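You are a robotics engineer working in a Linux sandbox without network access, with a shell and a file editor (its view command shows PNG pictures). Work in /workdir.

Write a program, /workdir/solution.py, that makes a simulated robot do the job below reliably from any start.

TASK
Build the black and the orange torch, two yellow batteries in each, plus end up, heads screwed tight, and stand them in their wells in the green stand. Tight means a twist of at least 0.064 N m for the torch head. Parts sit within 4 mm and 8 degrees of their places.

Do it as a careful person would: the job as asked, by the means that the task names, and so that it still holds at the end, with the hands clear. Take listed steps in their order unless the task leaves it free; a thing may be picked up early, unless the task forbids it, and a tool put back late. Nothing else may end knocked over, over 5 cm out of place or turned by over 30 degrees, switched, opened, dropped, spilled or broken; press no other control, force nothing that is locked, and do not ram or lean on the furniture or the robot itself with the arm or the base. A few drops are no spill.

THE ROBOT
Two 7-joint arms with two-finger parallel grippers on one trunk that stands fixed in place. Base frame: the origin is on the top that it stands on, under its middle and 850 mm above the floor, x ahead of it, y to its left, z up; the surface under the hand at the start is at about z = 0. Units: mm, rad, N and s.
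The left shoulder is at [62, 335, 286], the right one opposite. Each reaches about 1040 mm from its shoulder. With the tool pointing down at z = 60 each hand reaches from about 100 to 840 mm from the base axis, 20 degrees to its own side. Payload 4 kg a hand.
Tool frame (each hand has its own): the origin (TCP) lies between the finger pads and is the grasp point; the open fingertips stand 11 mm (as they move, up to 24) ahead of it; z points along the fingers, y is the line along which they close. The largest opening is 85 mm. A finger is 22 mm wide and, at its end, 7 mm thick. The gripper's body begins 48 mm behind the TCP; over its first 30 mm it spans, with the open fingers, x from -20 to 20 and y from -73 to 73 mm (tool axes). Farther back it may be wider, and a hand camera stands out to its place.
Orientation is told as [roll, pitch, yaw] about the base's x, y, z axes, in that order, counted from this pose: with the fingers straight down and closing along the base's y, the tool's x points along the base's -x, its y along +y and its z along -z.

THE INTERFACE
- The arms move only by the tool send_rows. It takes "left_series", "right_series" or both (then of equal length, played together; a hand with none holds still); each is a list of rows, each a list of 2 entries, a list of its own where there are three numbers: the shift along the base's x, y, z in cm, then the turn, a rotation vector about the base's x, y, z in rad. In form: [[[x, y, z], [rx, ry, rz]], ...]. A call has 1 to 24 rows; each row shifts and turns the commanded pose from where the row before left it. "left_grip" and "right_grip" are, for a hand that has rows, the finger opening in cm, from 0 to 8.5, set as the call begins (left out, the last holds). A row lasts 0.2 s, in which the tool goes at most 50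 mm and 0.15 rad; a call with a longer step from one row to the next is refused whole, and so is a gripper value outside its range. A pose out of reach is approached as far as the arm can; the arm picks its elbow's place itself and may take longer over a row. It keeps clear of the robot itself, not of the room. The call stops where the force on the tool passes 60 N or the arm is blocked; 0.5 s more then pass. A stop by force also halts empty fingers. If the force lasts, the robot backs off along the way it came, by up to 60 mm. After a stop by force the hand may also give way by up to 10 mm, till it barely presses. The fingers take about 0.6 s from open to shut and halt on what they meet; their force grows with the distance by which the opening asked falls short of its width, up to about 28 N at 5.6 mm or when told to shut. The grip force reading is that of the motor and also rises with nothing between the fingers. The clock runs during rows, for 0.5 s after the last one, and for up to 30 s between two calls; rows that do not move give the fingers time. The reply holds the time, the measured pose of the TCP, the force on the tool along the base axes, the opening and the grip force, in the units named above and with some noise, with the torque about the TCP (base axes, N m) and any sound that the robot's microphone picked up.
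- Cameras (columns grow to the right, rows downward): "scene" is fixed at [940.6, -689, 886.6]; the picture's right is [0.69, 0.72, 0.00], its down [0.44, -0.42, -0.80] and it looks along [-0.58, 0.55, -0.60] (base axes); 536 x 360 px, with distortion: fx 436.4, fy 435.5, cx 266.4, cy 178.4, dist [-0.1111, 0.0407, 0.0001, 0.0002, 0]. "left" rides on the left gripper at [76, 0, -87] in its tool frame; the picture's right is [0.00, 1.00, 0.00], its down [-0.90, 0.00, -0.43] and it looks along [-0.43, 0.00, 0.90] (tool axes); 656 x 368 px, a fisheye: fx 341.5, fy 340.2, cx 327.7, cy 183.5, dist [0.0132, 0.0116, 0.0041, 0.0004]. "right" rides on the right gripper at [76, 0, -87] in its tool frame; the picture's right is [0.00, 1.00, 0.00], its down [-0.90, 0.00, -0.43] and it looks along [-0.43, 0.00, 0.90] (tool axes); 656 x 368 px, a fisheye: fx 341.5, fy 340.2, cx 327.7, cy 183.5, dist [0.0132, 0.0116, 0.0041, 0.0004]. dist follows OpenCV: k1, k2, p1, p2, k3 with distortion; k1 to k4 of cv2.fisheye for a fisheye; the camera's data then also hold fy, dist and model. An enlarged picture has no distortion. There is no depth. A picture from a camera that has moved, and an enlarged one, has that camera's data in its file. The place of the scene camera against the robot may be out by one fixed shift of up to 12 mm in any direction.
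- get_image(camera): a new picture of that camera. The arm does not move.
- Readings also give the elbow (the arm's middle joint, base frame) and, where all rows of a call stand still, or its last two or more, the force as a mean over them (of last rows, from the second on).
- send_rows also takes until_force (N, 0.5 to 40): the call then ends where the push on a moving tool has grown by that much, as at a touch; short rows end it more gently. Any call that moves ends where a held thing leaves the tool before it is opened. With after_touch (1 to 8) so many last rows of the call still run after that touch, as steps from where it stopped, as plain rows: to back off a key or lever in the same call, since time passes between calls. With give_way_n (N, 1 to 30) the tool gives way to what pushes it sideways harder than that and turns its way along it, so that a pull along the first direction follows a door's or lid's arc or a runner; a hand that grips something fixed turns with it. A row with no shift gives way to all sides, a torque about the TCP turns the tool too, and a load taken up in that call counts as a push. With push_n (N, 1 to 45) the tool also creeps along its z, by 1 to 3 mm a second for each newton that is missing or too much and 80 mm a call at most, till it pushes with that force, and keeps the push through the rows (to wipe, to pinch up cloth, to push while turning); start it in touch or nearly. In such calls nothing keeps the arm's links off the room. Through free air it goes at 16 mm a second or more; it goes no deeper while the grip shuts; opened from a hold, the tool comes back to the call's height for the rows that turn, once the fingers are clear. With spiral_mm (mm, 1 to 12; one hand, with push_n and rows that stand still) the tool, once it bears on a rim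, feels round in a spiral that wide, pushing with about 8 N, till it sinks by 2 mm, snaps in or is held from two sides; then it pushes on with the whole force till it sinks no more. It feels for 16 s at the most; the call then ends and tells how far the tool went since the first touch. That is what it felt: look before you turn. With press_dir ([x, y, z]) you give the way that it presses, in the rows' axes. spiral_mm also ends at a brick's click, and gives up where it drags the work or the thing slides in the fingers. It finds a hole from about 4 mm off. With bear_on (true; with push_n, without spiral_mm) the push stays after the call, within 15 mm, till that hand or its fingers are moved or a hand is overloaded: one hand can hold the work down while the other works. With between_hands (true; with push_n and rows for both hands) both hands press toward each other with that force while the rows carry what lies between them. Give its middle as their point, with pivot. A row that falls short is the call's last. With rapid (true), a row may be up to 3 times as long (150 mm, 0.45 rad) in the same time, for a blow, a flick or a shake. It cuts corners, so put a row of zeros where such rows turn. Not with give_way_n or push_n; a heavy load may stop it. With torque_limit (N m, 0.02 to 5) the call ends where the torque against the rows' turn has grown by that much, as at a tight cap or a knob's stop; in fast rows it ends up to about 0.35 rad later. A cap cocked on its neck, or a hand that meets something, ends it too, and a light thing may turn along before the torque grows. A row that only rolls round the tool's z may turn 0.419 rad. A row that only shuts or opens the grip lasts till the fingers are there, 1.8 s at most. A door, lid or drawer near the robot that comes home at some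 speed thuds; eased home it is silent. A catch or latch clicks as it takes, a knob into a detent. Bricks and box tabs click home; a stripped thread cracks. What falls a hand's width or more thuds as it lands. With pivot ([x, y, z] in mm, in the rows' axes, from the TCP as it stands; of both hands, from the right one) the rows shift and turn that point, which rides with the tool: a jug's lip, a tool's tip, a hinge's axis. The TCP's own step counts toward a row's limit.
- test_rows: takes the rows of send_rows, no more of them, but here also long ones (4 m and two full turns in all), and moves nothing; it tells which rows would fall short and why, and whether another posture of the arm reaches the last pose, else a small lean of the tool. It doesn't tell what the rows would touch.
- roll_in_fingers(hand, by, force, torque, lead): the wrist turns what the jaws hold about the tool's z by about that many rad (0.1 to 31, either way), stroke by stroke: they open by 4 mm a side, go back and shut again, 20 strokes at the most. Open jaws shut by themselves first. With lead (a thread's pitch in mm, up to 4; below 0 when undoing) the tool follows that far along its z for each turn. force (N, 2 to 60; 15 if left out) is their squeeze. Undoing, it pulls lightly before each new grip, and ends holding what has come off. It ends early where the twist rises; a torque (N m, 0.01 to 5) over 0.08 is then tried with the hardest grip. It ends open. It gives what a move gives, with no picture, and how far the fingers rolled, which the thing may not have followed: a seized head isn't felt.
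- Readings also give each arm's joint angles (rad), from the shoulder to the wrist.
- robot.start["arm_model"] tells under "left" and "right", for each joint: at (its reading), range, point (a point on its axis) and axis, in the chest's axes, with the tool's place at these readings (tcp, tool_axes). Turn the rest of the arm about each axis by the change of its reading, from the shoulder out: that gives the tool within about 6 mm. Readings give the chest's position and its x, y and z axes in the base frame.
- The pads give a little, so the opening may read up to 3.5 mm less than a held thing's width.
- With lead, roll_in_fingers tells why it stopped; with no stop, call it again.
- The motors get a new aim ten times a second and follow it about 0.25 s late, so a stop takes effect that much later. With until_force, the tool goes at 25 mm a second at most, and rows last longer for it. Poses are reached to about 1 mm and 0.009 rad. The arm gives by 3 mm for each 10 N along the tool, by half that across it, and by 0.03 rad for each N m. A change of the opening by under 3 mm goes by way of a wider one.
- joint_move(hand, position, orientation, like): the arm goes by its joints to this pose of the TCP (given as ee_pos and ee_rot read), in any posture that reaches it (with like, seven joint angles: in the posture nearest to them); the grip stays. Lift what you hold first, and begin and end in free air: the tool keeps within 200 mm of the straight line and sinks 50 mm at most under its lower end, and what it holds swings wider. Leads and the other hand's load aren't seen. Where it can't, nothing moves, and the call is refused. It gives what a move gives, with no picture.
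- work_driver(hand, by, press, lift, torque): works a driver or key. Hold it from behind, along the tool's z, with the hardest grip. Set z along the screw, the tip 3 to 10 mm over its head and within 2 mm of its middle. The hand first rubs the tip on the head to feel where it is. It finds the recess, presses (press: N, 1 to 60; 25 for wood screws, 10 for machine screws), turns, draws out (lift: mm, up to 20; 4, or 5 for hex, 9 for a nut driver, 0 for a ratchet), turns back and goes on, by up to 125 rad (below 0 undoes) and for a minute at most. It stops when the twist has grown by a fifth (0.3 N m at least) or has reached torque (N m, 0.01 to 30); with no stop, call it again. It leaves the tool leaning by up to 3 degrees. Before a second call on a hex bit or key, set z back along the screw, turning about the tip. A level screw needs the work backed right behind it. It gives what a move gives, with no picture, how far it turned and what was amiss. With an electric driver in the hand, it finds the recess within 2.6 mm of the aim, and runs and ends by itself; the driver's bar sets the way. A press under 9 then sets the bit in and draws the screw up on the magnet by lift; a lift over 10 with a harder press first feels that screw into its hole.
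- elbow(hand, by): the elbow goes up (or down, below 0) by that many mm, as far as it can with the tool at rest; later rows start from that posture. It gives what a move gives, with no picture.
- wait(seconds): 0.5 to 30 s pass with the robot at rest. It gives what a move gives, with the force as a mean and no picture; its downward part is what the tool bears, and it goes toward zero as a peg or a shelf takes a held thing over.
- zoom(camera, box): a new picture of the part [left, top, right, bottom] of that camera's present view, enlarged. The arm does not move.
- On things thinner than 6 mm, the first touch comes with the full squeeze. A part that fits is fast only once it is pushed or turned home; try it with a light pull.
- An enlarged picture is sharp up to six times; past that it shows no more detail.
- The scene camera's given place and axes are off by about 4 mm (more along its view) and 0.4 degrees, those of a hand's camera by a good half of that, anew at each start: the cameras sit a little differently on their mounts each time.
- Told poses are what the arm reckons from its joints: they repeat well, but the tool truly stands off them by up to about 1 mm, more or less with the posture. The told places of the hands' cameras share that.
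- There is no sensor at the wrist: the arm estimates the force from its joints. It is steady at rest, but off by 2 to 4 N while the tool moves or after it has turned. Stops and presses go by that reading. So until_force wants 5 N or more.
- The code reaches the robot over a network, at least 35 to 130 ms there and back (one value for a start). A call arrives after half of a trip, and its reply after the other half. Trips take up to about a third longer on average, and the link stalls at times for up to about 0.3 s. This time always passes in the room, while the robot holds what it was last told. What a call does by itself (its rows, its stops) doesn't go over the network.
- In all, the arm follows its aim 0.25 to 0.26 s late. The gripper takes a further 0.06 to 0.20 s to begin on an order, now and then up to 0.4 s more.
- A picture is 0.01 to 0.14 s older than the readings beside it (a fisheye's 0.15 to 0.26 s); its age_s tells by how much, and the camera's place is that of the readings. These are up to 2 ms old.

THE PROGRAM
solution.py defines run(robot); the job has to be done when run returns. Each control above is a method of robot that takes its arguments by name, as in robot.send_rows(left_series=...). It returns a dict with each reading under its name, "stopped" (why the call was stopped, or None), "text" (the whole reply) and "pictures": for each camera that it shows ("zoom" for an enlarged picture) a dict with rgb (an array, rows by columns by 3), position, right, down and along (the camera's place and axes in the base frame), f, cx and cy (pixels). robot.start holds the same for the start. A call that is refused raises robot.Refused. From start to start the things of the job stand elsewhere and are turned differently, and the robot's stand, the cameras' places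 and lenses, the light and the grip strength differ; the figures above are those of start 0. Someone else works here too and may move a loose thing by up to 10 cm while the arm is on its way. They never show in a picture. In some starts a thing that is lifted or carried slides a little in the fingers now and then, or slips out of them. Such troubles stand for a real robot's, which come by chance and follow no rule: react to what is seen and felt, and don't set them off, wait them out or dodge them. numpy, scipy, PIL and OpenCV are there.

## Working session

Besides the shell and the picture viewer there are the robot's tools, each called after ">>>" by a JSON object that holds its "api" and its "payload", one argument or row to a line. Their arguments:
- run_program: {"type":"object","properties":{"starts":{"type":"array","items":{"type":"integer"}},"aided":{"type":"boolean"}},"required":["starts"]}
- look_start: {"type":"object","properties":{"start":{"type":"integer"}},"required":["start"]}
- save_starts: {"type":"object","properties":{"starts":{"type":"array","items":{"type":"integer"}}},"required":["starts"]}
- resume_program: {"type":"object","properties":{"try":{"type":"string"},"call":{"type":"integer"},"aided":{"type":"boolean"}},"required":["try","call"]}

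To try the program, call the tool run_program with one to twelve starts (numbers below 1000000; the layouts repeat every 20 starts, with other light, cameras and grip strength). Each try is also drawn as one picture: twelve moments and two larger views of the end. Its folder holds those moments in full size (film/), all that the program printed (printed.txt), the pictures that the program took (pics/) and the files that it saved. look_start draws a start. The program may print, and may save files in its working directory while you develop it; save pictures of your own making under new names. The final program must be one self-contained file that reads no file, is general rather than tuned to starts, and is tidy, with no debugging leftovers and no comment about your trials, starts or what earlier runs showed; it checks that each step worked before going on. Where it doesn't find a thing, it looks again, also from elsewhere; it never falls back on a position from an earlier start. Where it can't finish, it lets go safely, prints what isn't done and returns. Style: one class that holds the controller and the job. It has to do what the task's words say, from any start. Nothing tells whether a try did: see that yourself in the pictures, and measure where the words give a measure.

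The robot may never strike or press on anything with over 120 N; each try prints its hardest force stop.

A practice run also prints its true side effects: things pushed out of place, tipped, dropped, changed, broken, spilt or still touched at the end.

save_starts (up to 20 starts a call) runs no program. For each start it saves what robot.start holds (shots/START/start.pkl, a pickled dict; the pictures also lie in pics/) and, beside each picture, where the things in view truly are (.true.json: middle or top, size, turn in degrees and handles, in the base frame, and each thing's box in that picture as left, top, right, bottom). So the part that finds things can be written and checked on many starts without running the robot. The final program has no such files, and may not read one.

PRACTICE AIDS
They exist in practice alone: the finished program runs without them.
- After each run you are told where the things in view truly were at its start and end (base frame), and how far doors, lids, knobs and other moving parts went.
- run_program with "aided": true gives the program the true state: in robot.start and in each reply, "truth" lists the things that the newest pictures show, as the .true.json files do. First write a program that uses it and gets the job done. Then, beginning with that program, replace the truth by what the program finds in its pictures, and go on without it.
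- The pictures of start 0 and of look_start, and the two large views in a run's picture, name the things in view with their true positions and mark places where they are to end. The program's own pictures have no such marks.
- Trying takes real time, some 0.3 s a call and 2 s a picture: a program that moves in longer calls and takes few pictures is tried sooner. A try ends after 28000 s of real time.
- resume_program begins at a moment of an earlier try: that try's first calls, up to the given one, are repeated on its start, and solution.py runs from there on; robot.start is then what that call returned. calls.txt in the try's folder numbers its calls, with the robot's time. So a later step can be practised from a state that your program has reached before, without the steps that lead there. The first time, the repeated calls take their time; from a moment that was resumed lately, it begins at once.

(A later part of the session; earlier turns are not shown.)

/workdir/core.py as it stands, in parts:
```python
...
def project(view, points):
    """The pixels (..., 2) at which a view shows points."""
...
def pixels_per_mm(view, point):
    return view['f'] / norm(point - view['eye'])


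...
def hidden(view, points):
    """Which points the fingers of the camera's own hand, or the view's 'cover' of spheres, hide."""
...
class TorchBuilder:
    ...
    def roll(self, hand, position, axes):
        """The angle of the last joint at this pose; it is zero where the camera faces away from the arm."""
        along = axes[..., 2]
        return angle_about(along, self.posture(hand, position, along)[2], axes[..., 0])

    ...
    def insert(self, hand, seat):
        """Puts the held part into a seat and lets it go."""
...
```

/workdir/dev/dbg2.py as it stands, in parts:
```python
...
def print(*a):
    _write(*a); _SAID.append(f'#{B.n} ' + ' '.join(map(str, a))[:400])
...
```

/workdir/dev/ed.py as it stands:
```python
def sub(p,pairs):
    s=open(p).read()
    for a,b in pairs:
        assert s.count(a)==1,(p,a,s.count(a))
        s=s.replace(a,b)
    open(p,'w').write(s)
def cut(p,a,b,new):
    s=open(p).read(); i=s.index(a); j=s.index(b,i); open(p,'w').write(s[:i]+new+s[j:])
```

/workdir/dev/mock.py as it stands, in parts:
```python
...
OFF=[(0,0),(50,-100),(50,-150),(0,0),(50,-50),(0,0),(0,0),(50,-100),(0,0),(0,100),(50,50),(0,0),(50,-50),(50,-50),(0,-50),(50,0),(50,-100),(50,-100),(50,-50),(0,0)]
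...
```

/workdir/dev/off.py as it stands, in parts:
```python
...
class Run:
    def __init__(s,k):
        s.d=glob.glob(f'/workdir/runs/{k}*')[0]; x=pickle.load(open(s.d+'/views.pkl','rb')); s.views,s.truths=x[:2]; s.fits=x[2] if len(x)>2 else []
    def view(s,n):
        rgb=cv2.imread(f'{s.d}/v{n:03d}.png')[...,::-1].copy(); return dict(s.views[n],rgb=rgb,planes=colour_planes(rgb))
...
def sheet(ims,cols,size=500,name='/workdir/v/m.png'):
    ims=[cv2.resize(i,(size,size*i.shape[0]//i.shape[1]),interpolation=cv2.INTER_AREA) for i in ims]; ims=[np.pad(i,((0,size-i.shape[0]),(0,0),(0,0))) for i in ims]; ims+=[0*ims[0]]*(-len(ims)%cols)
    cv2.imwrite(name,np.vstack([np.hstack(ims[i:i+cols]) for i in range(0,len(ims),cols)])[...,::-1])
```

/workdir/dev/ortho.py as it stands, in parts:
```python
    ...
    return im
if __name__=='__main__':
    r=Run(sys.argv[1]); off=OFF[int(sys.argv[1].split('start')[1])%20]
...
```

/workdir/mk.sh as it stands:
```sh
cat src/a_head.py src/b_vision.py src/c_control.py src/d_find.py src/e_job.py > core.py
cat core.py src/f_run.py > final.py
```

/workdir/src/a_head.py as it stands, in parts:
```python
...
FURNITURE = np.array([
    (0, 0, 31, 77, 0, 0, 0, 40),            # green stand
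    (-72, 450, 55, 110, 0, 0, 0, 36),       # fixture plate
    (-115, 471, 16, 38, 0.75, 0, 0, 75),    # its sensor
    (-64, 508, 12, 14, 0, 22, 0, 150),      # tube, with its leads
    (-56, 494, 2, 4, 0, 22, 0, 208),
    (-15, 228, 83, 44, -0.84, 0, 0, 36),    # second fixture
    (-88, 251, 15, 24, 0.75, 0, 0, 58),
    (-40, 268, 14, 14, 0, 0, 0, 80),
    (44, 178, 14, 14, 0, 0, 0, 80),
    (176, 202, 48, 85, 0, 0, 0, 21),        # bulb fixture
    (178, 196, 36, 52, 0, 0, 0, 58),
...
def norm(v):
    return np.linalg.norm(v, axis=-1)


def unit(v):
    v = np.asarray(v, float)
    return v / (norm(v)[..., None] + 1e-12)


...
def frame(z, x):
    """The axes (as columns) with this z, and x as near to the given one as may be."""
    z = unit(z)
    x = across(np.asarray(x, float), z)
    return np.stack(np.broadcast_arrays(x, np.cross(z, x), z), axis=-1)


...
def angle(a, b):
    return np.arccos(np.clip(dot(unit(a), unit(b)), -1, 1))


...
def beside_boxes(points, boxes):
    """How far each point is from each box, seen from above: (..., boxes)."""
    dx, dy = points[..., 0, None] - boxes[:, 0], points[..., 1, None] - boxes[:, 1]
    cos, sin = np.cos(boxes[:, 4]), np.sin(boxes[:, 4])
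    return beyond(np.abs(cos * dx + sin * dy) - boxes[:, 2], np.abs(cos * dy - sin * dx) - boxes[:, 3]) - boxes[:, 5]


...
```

View /workdir/v/m.png

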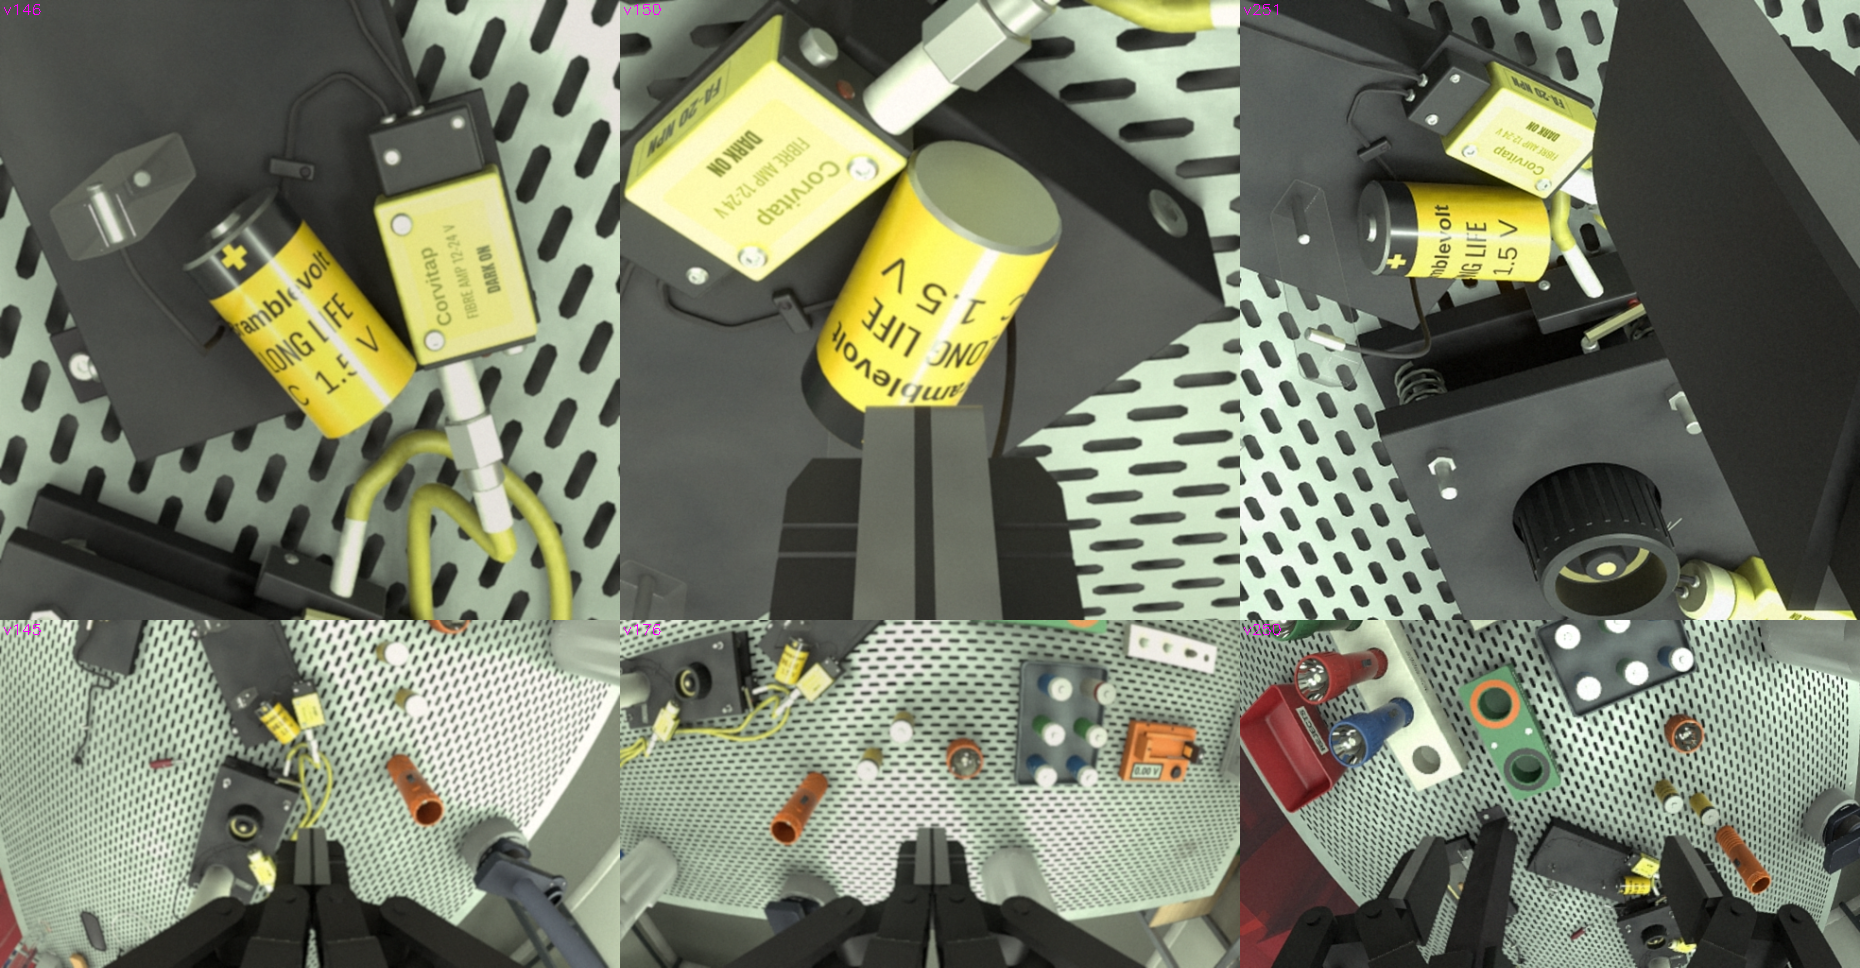

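```bash
cd /workdir && cat > dev/tri.py <<'E'
import sys; sys.path.insert(0,'dev')
from off import *
def gridded(run,n,scale=1.3,gamma=.6):
    v=Run(run).view(n); im=np.clip(255*(v['rgb']/255.)**gamma,0,255).astype(np.uint8)
    im=cv2.resize(im,None,fx=scale,fy=scale,interpolation=cv2.INTER_CUBIC)
    for x in range(0,v['rgb'].shape[1],50):
        for y in range(0,v['rgb'].shape[0],50):
            cv2.drawMarker(im,(int(x*scale),int(y*scale)),(255,0,0),cv2.MARKER_CROSS,7)
            if x%100==0 and y%100==0: cv2.putText(im,f'{x},{y}',(int(x*scale)+3,int(y*scale)+12),0,.4,(255,0,0),1)
    return im
def tri(run,obs,origin):
    r=Run(run); V=[(r.view(n),np.array(p,float)) for n,p in obs.items()]
    s=least_squares(lambda x:np.concatenate([project(v,x)-p for v,p in V]),np.r_[origin[0]-50,origin[1]+250,30.])
    return s.x-[*origin,0],np.abs(s.fun).max()
if __name__=='__main__':
    ims=[gridded(sys.argv[1],int(n)) for n in sys.argv[2:]]; H=max(i.shape[0] for i in ims)
    cv2.imwrite('v/m.png',np.hstack([np.pad(i,((0,H-i.shape[0]),(0,0),(0,0))) for i in ims])[...,::-1]); print([i.shape for i in ims])
E
python3 dev/tri.py 020_start57 146 251; cat dev/ortho.py; grep -n 'well' runs/020_start57/log.txt | head -12 | cut -c1-150
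```

```text
[(853, 853, 3), (853, 853, 3)]
import sys; sys.path.insert(0,'dev')
from off import *
from mock import OFF
def ortho(v,z,off,x0=250,x1=650,y0=-200,y1=350,s=2):
    X,Y=np.meshgrid(np.arange(x1,x0,-1/s),np.arange(y1,y0,-1/s),indexing='ij')
    P=np.dstack([X+off[0],Y+off[1],0*X+z]); px=project(v,P); im=sample(v['rgb'],px); im[~inside(v,px)]=0
    im=(255*(im/255.)**.6).astype(np.uint8)
    for b in FURNITURE:
        c,sn=np.cos(b[4]),np.sin(b[4]); pts=[(395.5+b[0]+c*a*b[2]-sn*d*b[3],-226+b[1]+sn*a*b[2]+c*d*b[3]) for a,d in((1,1),(1,-1),(-1,-1),(-1,1))]
        cv2.polylines(im,[np.int32([((y1-y)*s,(x1-x)*s) for x,y in pts])],True,(255,0,0) if abs(b[5]-z)<8 else (0,0,255),1)
    for x in range(x0//50*50,x1,50): cv2.putText(im,str(x),(0,(x1-x)*s+4),0,.4,(255,0,255),1); cv2.line(im,(28,(x1-x)*s),(36,(x1-x)*s),(255,0,255))
    for y in range(y0//50*50,y1,50): cv2.putText(im,str(y),((y1-y)*s-8,12),0,.4,(255,0,255),1); cv2.line(im,((y1-y)*s,14),((y1-y)*s,22),(255,0,255))
    return im
if __name__=='__main__':
    r=Run(sys.argv[1]); off=OFF[int(sys.argv[1].split('start')[1])%20]
    for k in sorted(r.views):
        v=r.views[k]
        if v.get('model')=='fisheye' and k: print(k,(v['eye']-[*off,0]).round(),v['axes'][:,2].round(1),end=' | ')
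3:#2 t2 spot_wells right
4:#4 t2       fit orange well top [ 443.17 -364.12   38.2 ] axis [ 0. -0.  1.] share 1.00 n 219
5:#4 t2       fit black well top [ 442.9  -280.26   38.41] axis [ 0. -0.  1.] share 1.00 n 220
37:#16 t2 calibrate right orange well [ 442.12 -363.73   40.  ] [0. 0. 1.]
45:#24 t25       fit orange well top [ 445.43 -364.58   38.64] axis [-0. -0.  1.] share 1.00 n 219
47:#26 t27       fit orange well top [ 446.19 -365.11   38.5 ] axis [-0. -0.  1.] share 1.00 n 219
51:#30 t33       fit orange well top [ 447.17 -368.33   38.67] axis [-0.  0.  1.] share 1.00 n 219
54:#33 t37       fit orange well top [ 444.5  -368.99   38.36] axis [0. 0. 1.] share 1.00 n 219
57:#36 t41       fit orange well top [ 443.43 -368.97   38.69] axis [0. 0. 1.] share 1.00 n 219
58:#36 t41       fit orange well top [ 444.99 -367.     39.98] axis [-0.  0.  1.] share 0.96 n 1095
507:Stopped: not to be found: yellow battery. Not done: load the black barrel; screw on the black head; stand the black torch in its well; put the ora
```

View /workdir/v/m.png

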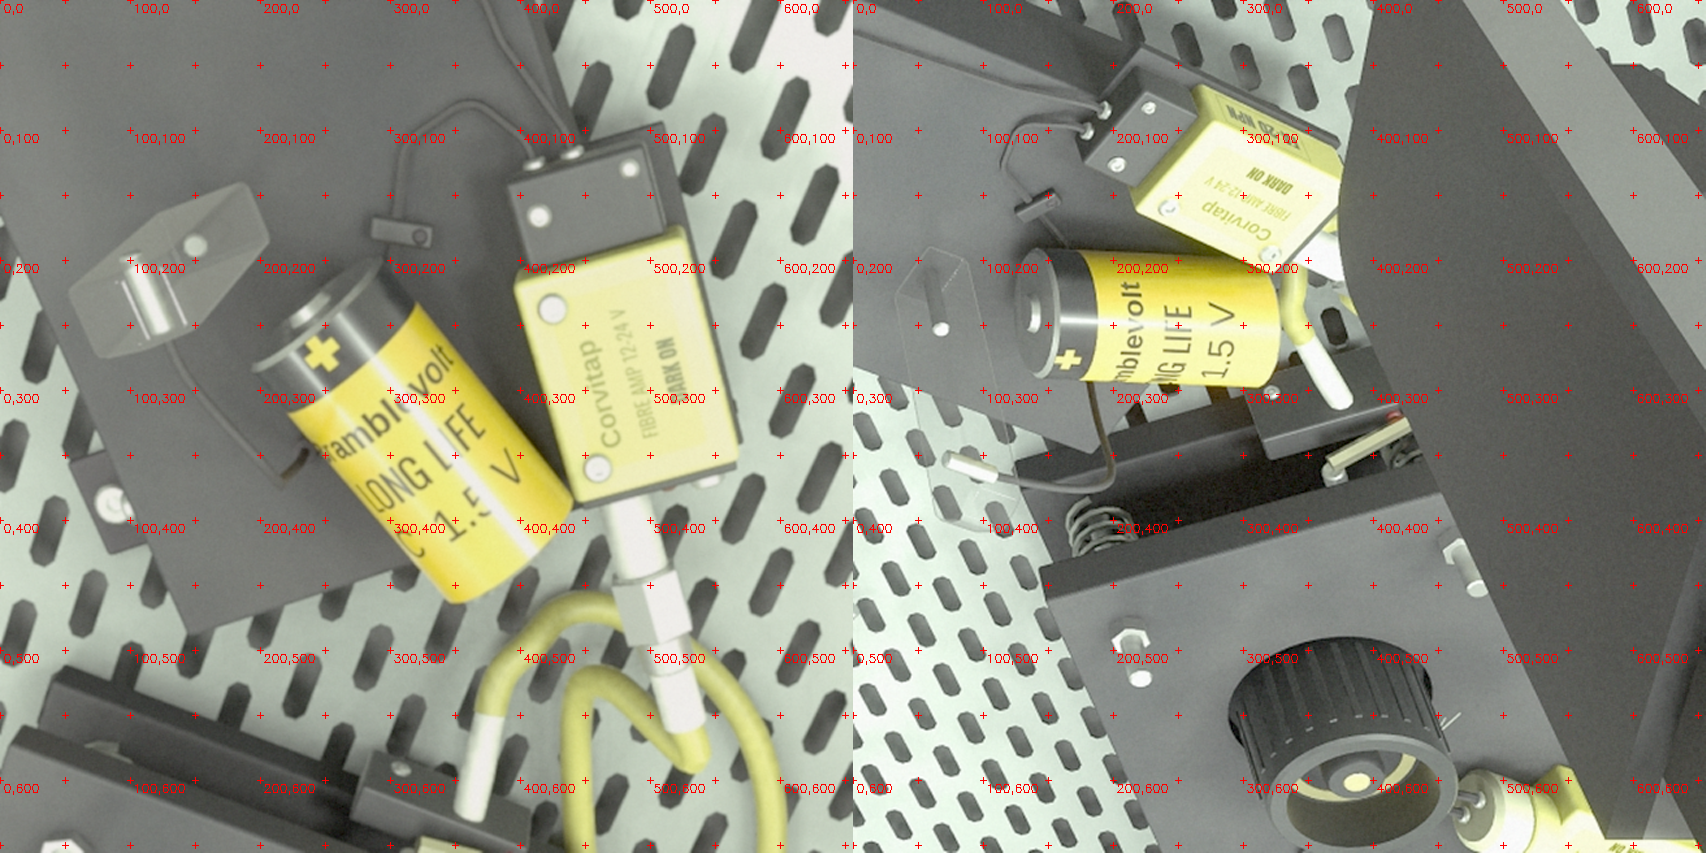

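```bash
cd /workdir && cat > dev/tri1.py <<'E'
import sys; sys.path.insert(0,'dev')
from tri import *
O=(445.0,-325.0)
for name,a,b in [('amp screw1',(552,308),(315,208)),('amp screw2',(597,468),(418,254)),('amp corner conn',(580,502),(435,271)),('amp corner fib',(515,287),(283,208)),('amp outer',(665,244),(350,120)),
 ('blk1',(539,216),(264,164)),('blk2',(630,169),(296,107)),('plate corner',(189,634),(240,454)),('clip',(421,236),(197,200)),('pin top',(195,246),(88,328)),('ls screw',(401,769),(419,392)),('white end',(470,812),(490,402)),
 ('ferrule end',(165,330),(140,475)),('ferrule tip',(135,263),(95,460)),('post top a',(100,358),(168,520)),('post top b',(72,295),(85,512)),('post base',(248,183),(75,248)),('plate1 corner',(17,727),(186,568)),('base1 corner',(53,672),(162,460))]:
    print(name,*tri('020_start57',{146:np.array(a)/1.3,251:np.array(b)/1.3},O))
E
python3 dev/tri1.py
```

```text
amp screw1 [-77.88 240.88  39.99] 0.8479000712997333
amp screw2 [-93.88 261.03  39.86] 1.907397516733397
amp corner conn [-94.5  267.38  39.28] 7.540628849506334
amp corner fib [-71.69 240.65  37.62] 1.3055340226269436
amp outer [-90.41 226.33  34.62] 0.9009588749977411
blk1 [-71.22 229.9   35.53] 1.311657711513618
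blk2 [-81.21 218.29  35.38] 1.1271832499921288
plate corner [-42.49 317.85  26.52] 1.8193826630058823
clip [-55.57 241.13  27.68] 0.3968578047621918
pin top [-25.32 253.04  41.51] 1.1353252539282863
ls screw [-85.17 335.02   8.33] 0.6432364992126622
white end [-99.15 334.22  17.21] 1.2360401799555234
ferrule end [-28.9  256.4   78.63] 1.3201908795620199
ferrule tip [-22.35 249.64  78.19] 0.007561883152519044
post top a [-25.61 260.97  86.99] 24.233789417847618
post top b [-16.98 255.19  84.6 ] 1.9883324706555356
post base [-28.15 244.22  27.4 ] 1.014784215185884
plate1 corner [-20.92 343.36  31.22] 2.4252169667237524
base1 corner [-20.22 347.23  -3.83] 3.343353286418534
```

```bash
cd /workdir && cat > dev/wire.py <<'E'
import sys; sys.path.insert(0,'dev')
from off import *
from mock import OFF
def origin(k): o=OFF[int(k.split('start')[1])%20]; return np.array([395.0+o[0],-225.0+o[1],0])
def wire(v,boxes,O,im,s=1,col=(255,0,0)):
    for b in boxes:
        c,sn=np.cos(b[4]),np.sin(b[4]); pts=[]
        for (a,d),t0 in zip(((1,1),(-1,1),(-1,-1),(1,-1)),np.arange(4)*np.pi/2):
            for t in np.linspace(t0,t0+np.pi/2,5 if b[5] else 1):
                x,y=a*b[2]+b[5]*np.cos(t),d*b[3]+b[5]*np.sin(t); pts.append((O[0]+b[0]+c*x-sn*y,O[1]+b[1]+sn*x+c*y))
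        pts=np.array(pts); segs=[]
        for z in b[6:8]: segs+=[(np.r_[p,z],np.r_[q,z]) for p,q in zip(pts,np.roll(pts,1,0))]
        segs+=[(np.r_[p,b[6]],np.r_[p,b[7]]) for p in pts[::len(pts)//4]]
        for p,q in segs:
            P=np.linspace(p,q,8)
            if ((P-v['eye'])@v['axes'][:,2]).min()<10: continue
            px=project(v,P)*s
            if np.abs(px).max()<1e4: cv2.polylines(im,[np.int32(px*16)],False,col if p[2]==b[7] and q[2]==b[7] else (0,90,255),1,cv2.LINE_AA,4)
    return im
def crop(k,n,centre,half,boxes,size=600):
    """a perspective crop round a bench-frame point"""
    v=Run(k).view(n); O=origin(k); P=O+centre
    ax=frame(P-v['eye'],v['axes'][:,0]); d=norm(P-v['eye']); f=size/2/half*d
    w=dict(eye=v['eye'],axes=ax,f=f,cx=size/2,cy=size/2)
    x,y=np.meshgrid(np.arange(size),np.arange(size)); rays=np.dstack([(x-size/2)/f,(y-size/2)/f,0*x+1])@ax.T
    px=project(v,v['eye']+rays*d); im=cv2.remap(v['rgb'],px[...,0].astype('f'),px[...,1].astype('f'),cv2.INTER_CUBIC)
    im=(255*(im/255.)**.6).astype(np.uint8); cv2.putText(im,f'{k} {n}',(5,15),0,.5,(255,0,255),1)
    return wire(w,boxes,O,im),w
def best(centre,half,count,runs):
    C=[]
    for k in runs:
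        r=Run(k); P=origin(k)+centre
        for n,v in r.views.items():
            if not n or n<55 or 'tcp' not in v: continue
            size=(656,368) if v.get('model')=='fisheye' else (2*v['cx'],2*v['cy'])
            Q=P+half*.7*np.array([[1,0,0],[-1,0,0],[0,1,0],[0,-1,0],[0,0,0]])
            if ((Q-v['eye'])@v['axes'][:,2]).min()<30: continue
            px=project(v,Q)
            if px.min()<0 or (px>size).any() or hidden(v,Q).any(): continue
            C.append((pixels_per_mm(v,P),k,n,unit(v['eye']-P)))
    C.sort(key=lambda c:-c[0]); out=[]
    for c in C:
        if all(angle(c[3],o[3])>.35 for o in out): out.append(c)
    return out[:count]
if __name__=='__main__':
    centre=np.array(eval(sys.argv[1]),float); half=float(sys.argv[2])
    runs=[d.split('/')[-1] for d in glob.glob('/workdir/runs/0*') if glob.glob(d+'/views.pkl') and d.split('/')[-1]>'017']
    B=best(centre,half,int(sys.argv[3]) if len(sys.argv)>3 else 6,runs); print([(k,n,round(s,1)) for s,k,n,_ in B])
    near=FURNITURE[beside_boxes(centre,FURNITURE)<half]
    sheet([crop(k,n,centre,half,near)[0] for _,k,n,_ in B],3,600)
E
python3 - <<'E'
import sys; sys.path.insert(0,'dev')
from ed import *
sub('src/a_head.py',[("""    (-15, 228, 83, 44, -0.84, 0, 0, 36),    # second fixture
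    (-88, 251, 15, 24, 0.75, 0, 0, 58),
    (-40, 268, 14, 14, 0, 0, 0, 80),
    (44, 178, 14, 14, 0, 0, 0, 80),
""","""    (-15, 228, 83, 44, -0.84, 0, 0, 27),    # second fixture
    (-91, 243, 26, 12, -0.87, 0, 0, 41),
    (-24, 252, 7, 7, -0.84, 0, 0, 88),
    (24, 200, 7, 7, -0.84, 0, 0, 88),
""")])
E
sh mk.sh; python3 dev/wire.py "[-20,230,30]" 110
```

```text
[('018_start57', 100, np.float64(3.6)), ('018_start52', 173, np.float64(1.6)), ('017_start52', 259, np.float64(1.0)), ('018_start57', 96, np.float64(0.9)), ('020_start57', 296, np.float64(0.9)), ('018_start62', 130, np.float64(0.8))]
```

View /workdir/v/m.png

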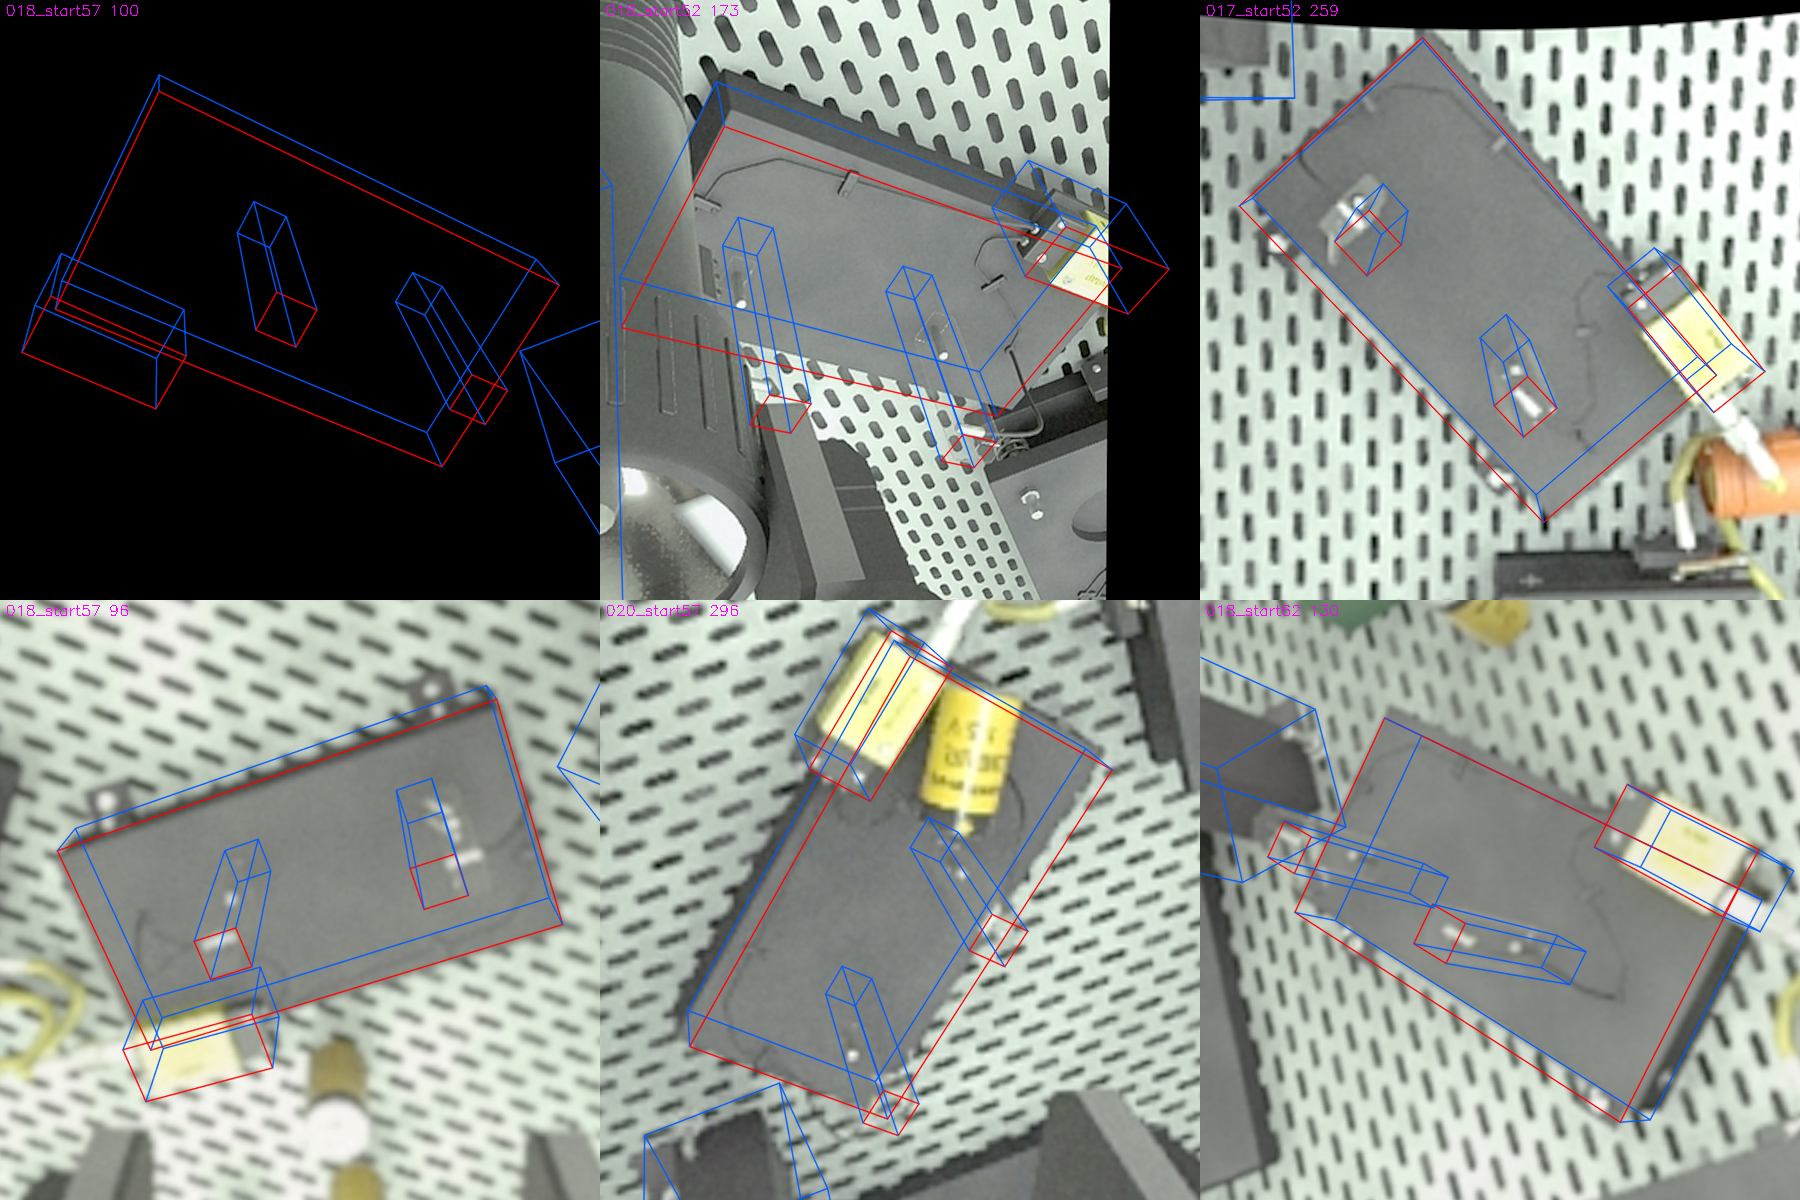

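```bash
cd /workdir; ls; wc -l src/*.py; cat src/a_head.py
```

```text
core.py
dev
final.py
lg.sh
mk.sh
mk2.sh
mkdev.sh
mockall.sh
mont.py
pics
runs
shots
solution.py
src
src_bak1
src_bak2
src_bak3
src_bak4
st.sh
start0
tl.py
v
  222 src/a_head.py
  407 src/b_vision.py
  441 src/c_control.py
  267 src/d_find.py
  490 src/e_job.py
    4 src/f_run.py
 1831 total
"""Builds the black and the orange torch and stands them in their wells.

Each torch is built in the bench's slotted tube, which keeps the barrel from turning while the head is screwed on.
All parts are round, and are measured by laying their outlines on the edges in the hand cameras' pictures.
Lengths are in mm, angles in rad, and places in the base frame unless told otherwise.
"""
from dataclasses import dataclass, field, replace

import cv2
import numpy as np
from scipy.optimize import least_squares
from scipy.spatial.transform import Rotation, Slerp

UP = np.array([0.0, 0.0, 1.0])
TOOL_DOWN = np.diag([-1.0, 1.0, -1.0])
HANDS = ('left', 'right')
OTHER = {'left': 'right', 'right': 'left'}
SIDE = {'left': 1.0, 'right': -1.0}
STILL = [[0.0, 0.0, 0.0], [0.0, 0.0, 0.0]]
ROLL_LIMIT = 2.6
TWIST = 0.2                                     # N m, with which the heads are tightened

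# Radius and length of the parts, and how far the fingers reach down them.
SIZES = {'battery': (13.0, 50.0), 'barrel': (16.5, 122.0), 'head': (21.3, 30.0), 'torch': (21.3, 142.0)}
FINGER_REACH = 23.0
SWITCH_LEVEL = 67.0                             # from a barrel's foot up to its switch

# Colour planes in which edges are sought.
LIGHT, YELLOW, ORANGE = range(3)

# Outlines, from the middle of the top face. A row is (kind, radius, level, plane, sign). 'side' is the pair of
# flanks, down to a further level; 'end' the silhouette of an end; 'band' a line round the wall; 'ring' a circle on
# an end face, or as deep in a recess as told, with the radius of its mouth; 'near' a ring's half toward the camera;
# and 'hint' such a half of the tube round the part, which helps to find it but not to measure it. The sign tells
# whether the plane rises or falls outward (for a band: toward the foot); 0 is either.
OUTLINES = {
    'yellow battery': [('ring', 12.55, -1.0, LIGHT, -1), ('side', 12.9, -10.0, YELLOW, -1, -46.0),
                       ('band', 12.7, -8.4, YELLOW, 1), ('band', 12.7, -48.4, YELLOW, -1), ('ring', 12.5, -49.5, LIGHT, 0)],
    'black well': [('ring', 19.4, 0.0, LIGHT, -1), ('ring', 27.0, 0.0, LIGHT, 1)],
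    'orange well': [('ring', 19.3, 0.0, ORANGE, 1), ('ring', 27.0, 0.0, ORANGE, -1)],
    'tube': [('ring', 17.35, 0.0, LIGHT, 1), ('end', 20.7, 0.0, LIGHT, -1)],
}
for name, paint, fall, border in (('black', LIGHT, 1, 0), ('orange', ORANGE, -1, -1)):
    OUTLINES[name + ' rim'] = [('ring', 14.05, 0.0, LIGHT, 1), ('end', 16.35, -1.1, paint, fall),
                               ('hint', 17.35, -14.0, LIGHT, 1)]
    OUTLINES[name + ' barrel'] = OUTLINES[name + ' rim'][:2] + [
        ('side', 16.4, -4.0, paint, fall, -118.0), ('end', 16.3, -122.0, paint, fall)]
    OUTLINES[name + ' lens'] = [('near', 18.7, -0.1, paint, -fall), ('ring', 18.75, -1.2, paint, -fall, 1.0, 18.7),
                                ('end', 21.2, 0.0, paint, border), ('side', 21.6, -8.0, paint, border, -24.0)]
    OUTLINES[name + ' head'] = OUTLINES[name + ' lens'] + [
        ('end', 20.7, -30.0, paint, border), ('ring', 17.0, -30.0, LIGHT, 0),
        ('ring', 12.45, -19.6, LIGHT, 1, 10.4, 16.3), ('ring', 3.0, -25.9, LIGHT, -1, 4.0, 16.3)]
    OUTLINES[name + ' torch'] = OUTLINES[name + ' lens'] + [
        ('side', 16.4, -45.0, paint, fall, -138.0), ('end', 16.3, -142.0, paint, fall)]

# The bench's fixed furniture, from the middle of the green stand, with y from the orange well to the black one.
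WELL_SPACING, WELL_TOP, WELL_DEPTH = 84.0, 40.0, 34.0
TUBE_MOUTH, TUBE_AXIS, TUBE_DEPTH = (-54.2, 490.8, 208.4), (0.07, -0.12, 0.99), 108.0
NEST = (-72.5, 403.0, 36.0)
# Boxes (x, y, half x, half y, turn, rounding, bottom, top) to keep clear of.
FURNITURE = np.array([
    (0, 0, 31, 77, 0, 0, 0, 40),            # green stand
    (-72, 450, 55, 110, 0, 0, 0, 36),       # fixture plate
    (-115, 471, 16, 38, 0.75, 0, 0, 75),    # its sensor
    (-64, 508, 12, 14, 0, 22, 0, 150),      # tube, with its leads
    (-56, 494, 2, 4, 0, 22, 0, 208),
    (-15, 228, 83, 44, -0.84, 0, 0, 27),    # second fixture
    (-91, 243, 26, 12, -0.87, 0, 0, 41),
    (-24, 252, 7, 7, -0.84, 0, 0, 88),
    (24, 200, 7, 7, -0.84, 0, 0, 88),
    (176, 202, 48, 85, 0, 0, 0, 21),        # bulb fixture
    (178, 196, 36, 52, 0, 0, 0, 58),
    (137, 170, 26, 38, 0, 0, 0, 310),
    (87, 128, 23, 23, 0, 0, 0, 452),        # lamp post
    (87, 128, 31, 30, 0, 0, 0, 250),
    (105, -114, 37, 133, 0, 0, 0, 40),      # rack and its torches
    (105, -147, 0, 65, 0, 24, 0, 151),
    (-150, -44, 81, 58, 0, 0, 0, 15),       # tray and its batteries
    (-150, -47, 67, 44, 0, 0, 0, 55),
    (-35, -194, 22, 86, 0, 0, 0, 40),       # spare bulbs
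    (-180, -194, 52, 66, 0, 0, 0, 55),      # battery tester
    (-150, -440, 65, 55, 0, 0, 0, 70),      # meters and supply
    (110, -380, 75, 80, 0, 0, 0, 80),
    (20, 1010, 100, 120, 0, 0, 0, 150),
    (-160, 560, 35, 290, 0, 0, 0, 1),       # cables
    (55, 385, 25, 20, 0, 0, 0, 1),
], float)

# The robot's own mast and arm mounts, as such boxes in the base frame.
MAST = np.array([(0, 0, 0, 0, 0, 51, 0, 42), (0, 0, 28, 28, 0, 11, 42, 62), (0, 0, 0, 0, 0, 30, 62, 86),
                 (-16, 0, 90, 26, 0, 0, 86, 115), (-5, 0, 25, 20, 0, 0, 86, 250), (-45, 0, 30, 20, 0, 0, 86, 480),
                 (-95, 0, 40, 20, 0, 0, 86, 900)], float)
MOUNTS = np.array([(60, 330, 0, 0, 0, 50, 0, 330), (60, -330, 0, 0, 0, 50, 0, 330)], float)

# Spheres that cover an arm's links: the shares of wrist, elbow and shoulder in the centre, and the radius.
ARM = np.array([(0.85, 0.15, 0, 62), (0.68, 0.32, 0, 62), (0.51, 0.49, 0, 64), (0.34, 0.66, 0, 68), (0.17, 0.83, 0, 72),
                (0, 1, 0, 76), (0, 0.82, 0.18, 74), (0, 0.64, 0.36, 72), (0, 0.46, 0.54, 72)])


# Geometry

def norm(v):
    return np.linalg.norm(v, axis=-1)


def unit(v):
    v = np.asarray(v, float)
    return v / (norm(v)[..., None] + 1e-12)


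def dot(a, b):
    return np.sum(a * b, axis=-1)


def aside(v, axis):
    """The part of v that is square to axis."""
    return v - axis * dot(v, axis)[..., None]


def across(v, axis):
    return unit(aside(v, axis))


def turn(vector):
    return Rotation.from_rotvec(vector).as_matrix()


def frame(z, x):
    """The axes (as columns) with this z, and x as near to the given one as may be."""
    z = unit(z)
    x = across(np.asarray(x, float), z)
    return np.stack(np.broadcast_arrays(x, np.cross(z, x), z), axis=-1)


def square_to(axis):
    """Two unit vectors that are square to axis and to each other; the second is level."""
    return frame(axis, UP if abs(axis[2]) < 0.95 else [1.0, 0.0, 0.0]).T[:2]


def around(axis, count):
    """So many unit vectors, evenly spread round an axis."""
    angles = np.arange(count) * 2 * np.pi / count
    return np.column_stack([np.cos(angles), np.sin(angles)]) @ square_to(axis)


def angle(a, b):
    return np.arccos(np.clip(dot(unit(a), unit(b)), -1, 1))


def angle_about(axis, a, b):
    """The angle by which a must turn about axis to point toward b."""
    a, b = aside(a, axis), aside(b, axis)
    return np.arctan2(dot(np.cross(a, b), axis), dot(a, b))


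def swing(a, b):
    """The least rotation that takes direction a to direction b."""
    return turn(unit(np.cross(a, b)) * angle(a, b))


def grid(*spans, step):
    """All shifts on a grid that reaches as far as each of these vectors, both ways."""
    shifts = np.zeros((1, 3))
    for span in spans:
        count = int(norm(span) / step)
        shifts = (shifts[:, None] + np.outer(np.arange(-count, count + 1) * step, unit(span))).reshape(-1, 3)
    return shifts


def fingertip(opening):
    """How far ahead of the TCP the fingertips stand at this opening."""
    return np.interp(opening, [0, 26, 45, 65, 85], [24.5, 24.0, 22.0, 18.0, 11.0])


def hand_spheres(opening):
    """Spheres (x, y, z, radius), in the tool frame, that cover the hand."""
    half, tip = opening / 2, fingertip(opening)
    finger = [(x, half + 4, tip - 4, 4.5) for x in (-7, 7)]
    finger += [(x, half + 6.5, tip - z, 7) for x in (-5, 5) for z in (13, 24, 35)]
    finger += [(x, half + 17, tip - 52, 12) for x in (-6, 6)]
    finger += [(0, half / 2 + 33, -52, 18), (0, half / 5 + 47, -72, 18), (0, 18, -75, 27)]
    body = [(0, 0, -112, 40), (-38, 0, -90, 21), (-38, 0, -112, 21), (81, 0, -96, 24), (55, 0, -112, 16),
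            (60, 24, -155, 30), (60, -24, -155, 30)] + [(0, 0, z, 46) for z in (-155, -195, -235, -275)]
    return np.array(finger + [(x, -y, z, r) for x, y, z, r in finger] + body + [(0, 0, -310, 58)], float)


def placed(spheres, position, axes):
    """Spheres of the tool frame, at tool poses (..., 3) and (..., 3, 3)."""
    centres = position[..., None, :] + spheres[:, :3] @ np.swapaxes(axes, -1, -2)
    return np.concatenate([centres, np.broadcast_to(spheres[:, 3:], centres.shape[:-1] + (1,))], axis=-1)


def beyond(*offsets):
    """The distance to a box from a point that lies so far beyond it along each of its axes; below 0 inside."""
    return np.sqrt(np.sum(np.maximum(offsets, 0) ** 2, axis=0)) + np.minimum(np.max(offsets, axis=0), 0)


def beside_boxes(points, boxes):
    """How far each point is from each box, seen from above: (..., boxes)."""
    dx, dy = points[..., 0, None] - boxes[:, 0], points[..., 1, None] - boxes[:, 1]
    cos, sin = np.cos(boxes[:, 4]), np.sin(boxes[:, 4])
    return beyond(np.abs(cos * dx + sin * dy) - boxes[:, 2], np.abs(cos * dy - sin * dx) - boxes[:, 3]) - boxes[:, 5]


def box_distances(points, boxes):
    """How far each point is from the nearest of the boxes."""
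    levels = points[..., 2, None]
    return beyond(beside_boxes(points, boxes), np.maximum(levels - boxes[:, 7], boxes[:, 6] - levels)).min(axis=-1)


def box_gaps(spheres, boxes):
    """For each set of spheres (..., n, 4) the least gap to the boxes."""
    return (box_distances(spheres, boxes) - spheres[..., 3]).min(axis=-1)


def sphere_gaps(spheres, others):
    """For each set of spheres (..., n, 4) the least gap to the other spheres (m, 4)."""
    a, b = spheres[..., :3], others[:, :3]
    gaps = np.sqrt(np.maximum(dot(a, a)[..., None] - 2 * a @ b.T + dot(b, b), 0)) - others[:, 3]
    return (gaps.min(axis=-1) - spheres[..., 3]).min(axis=-1)
```

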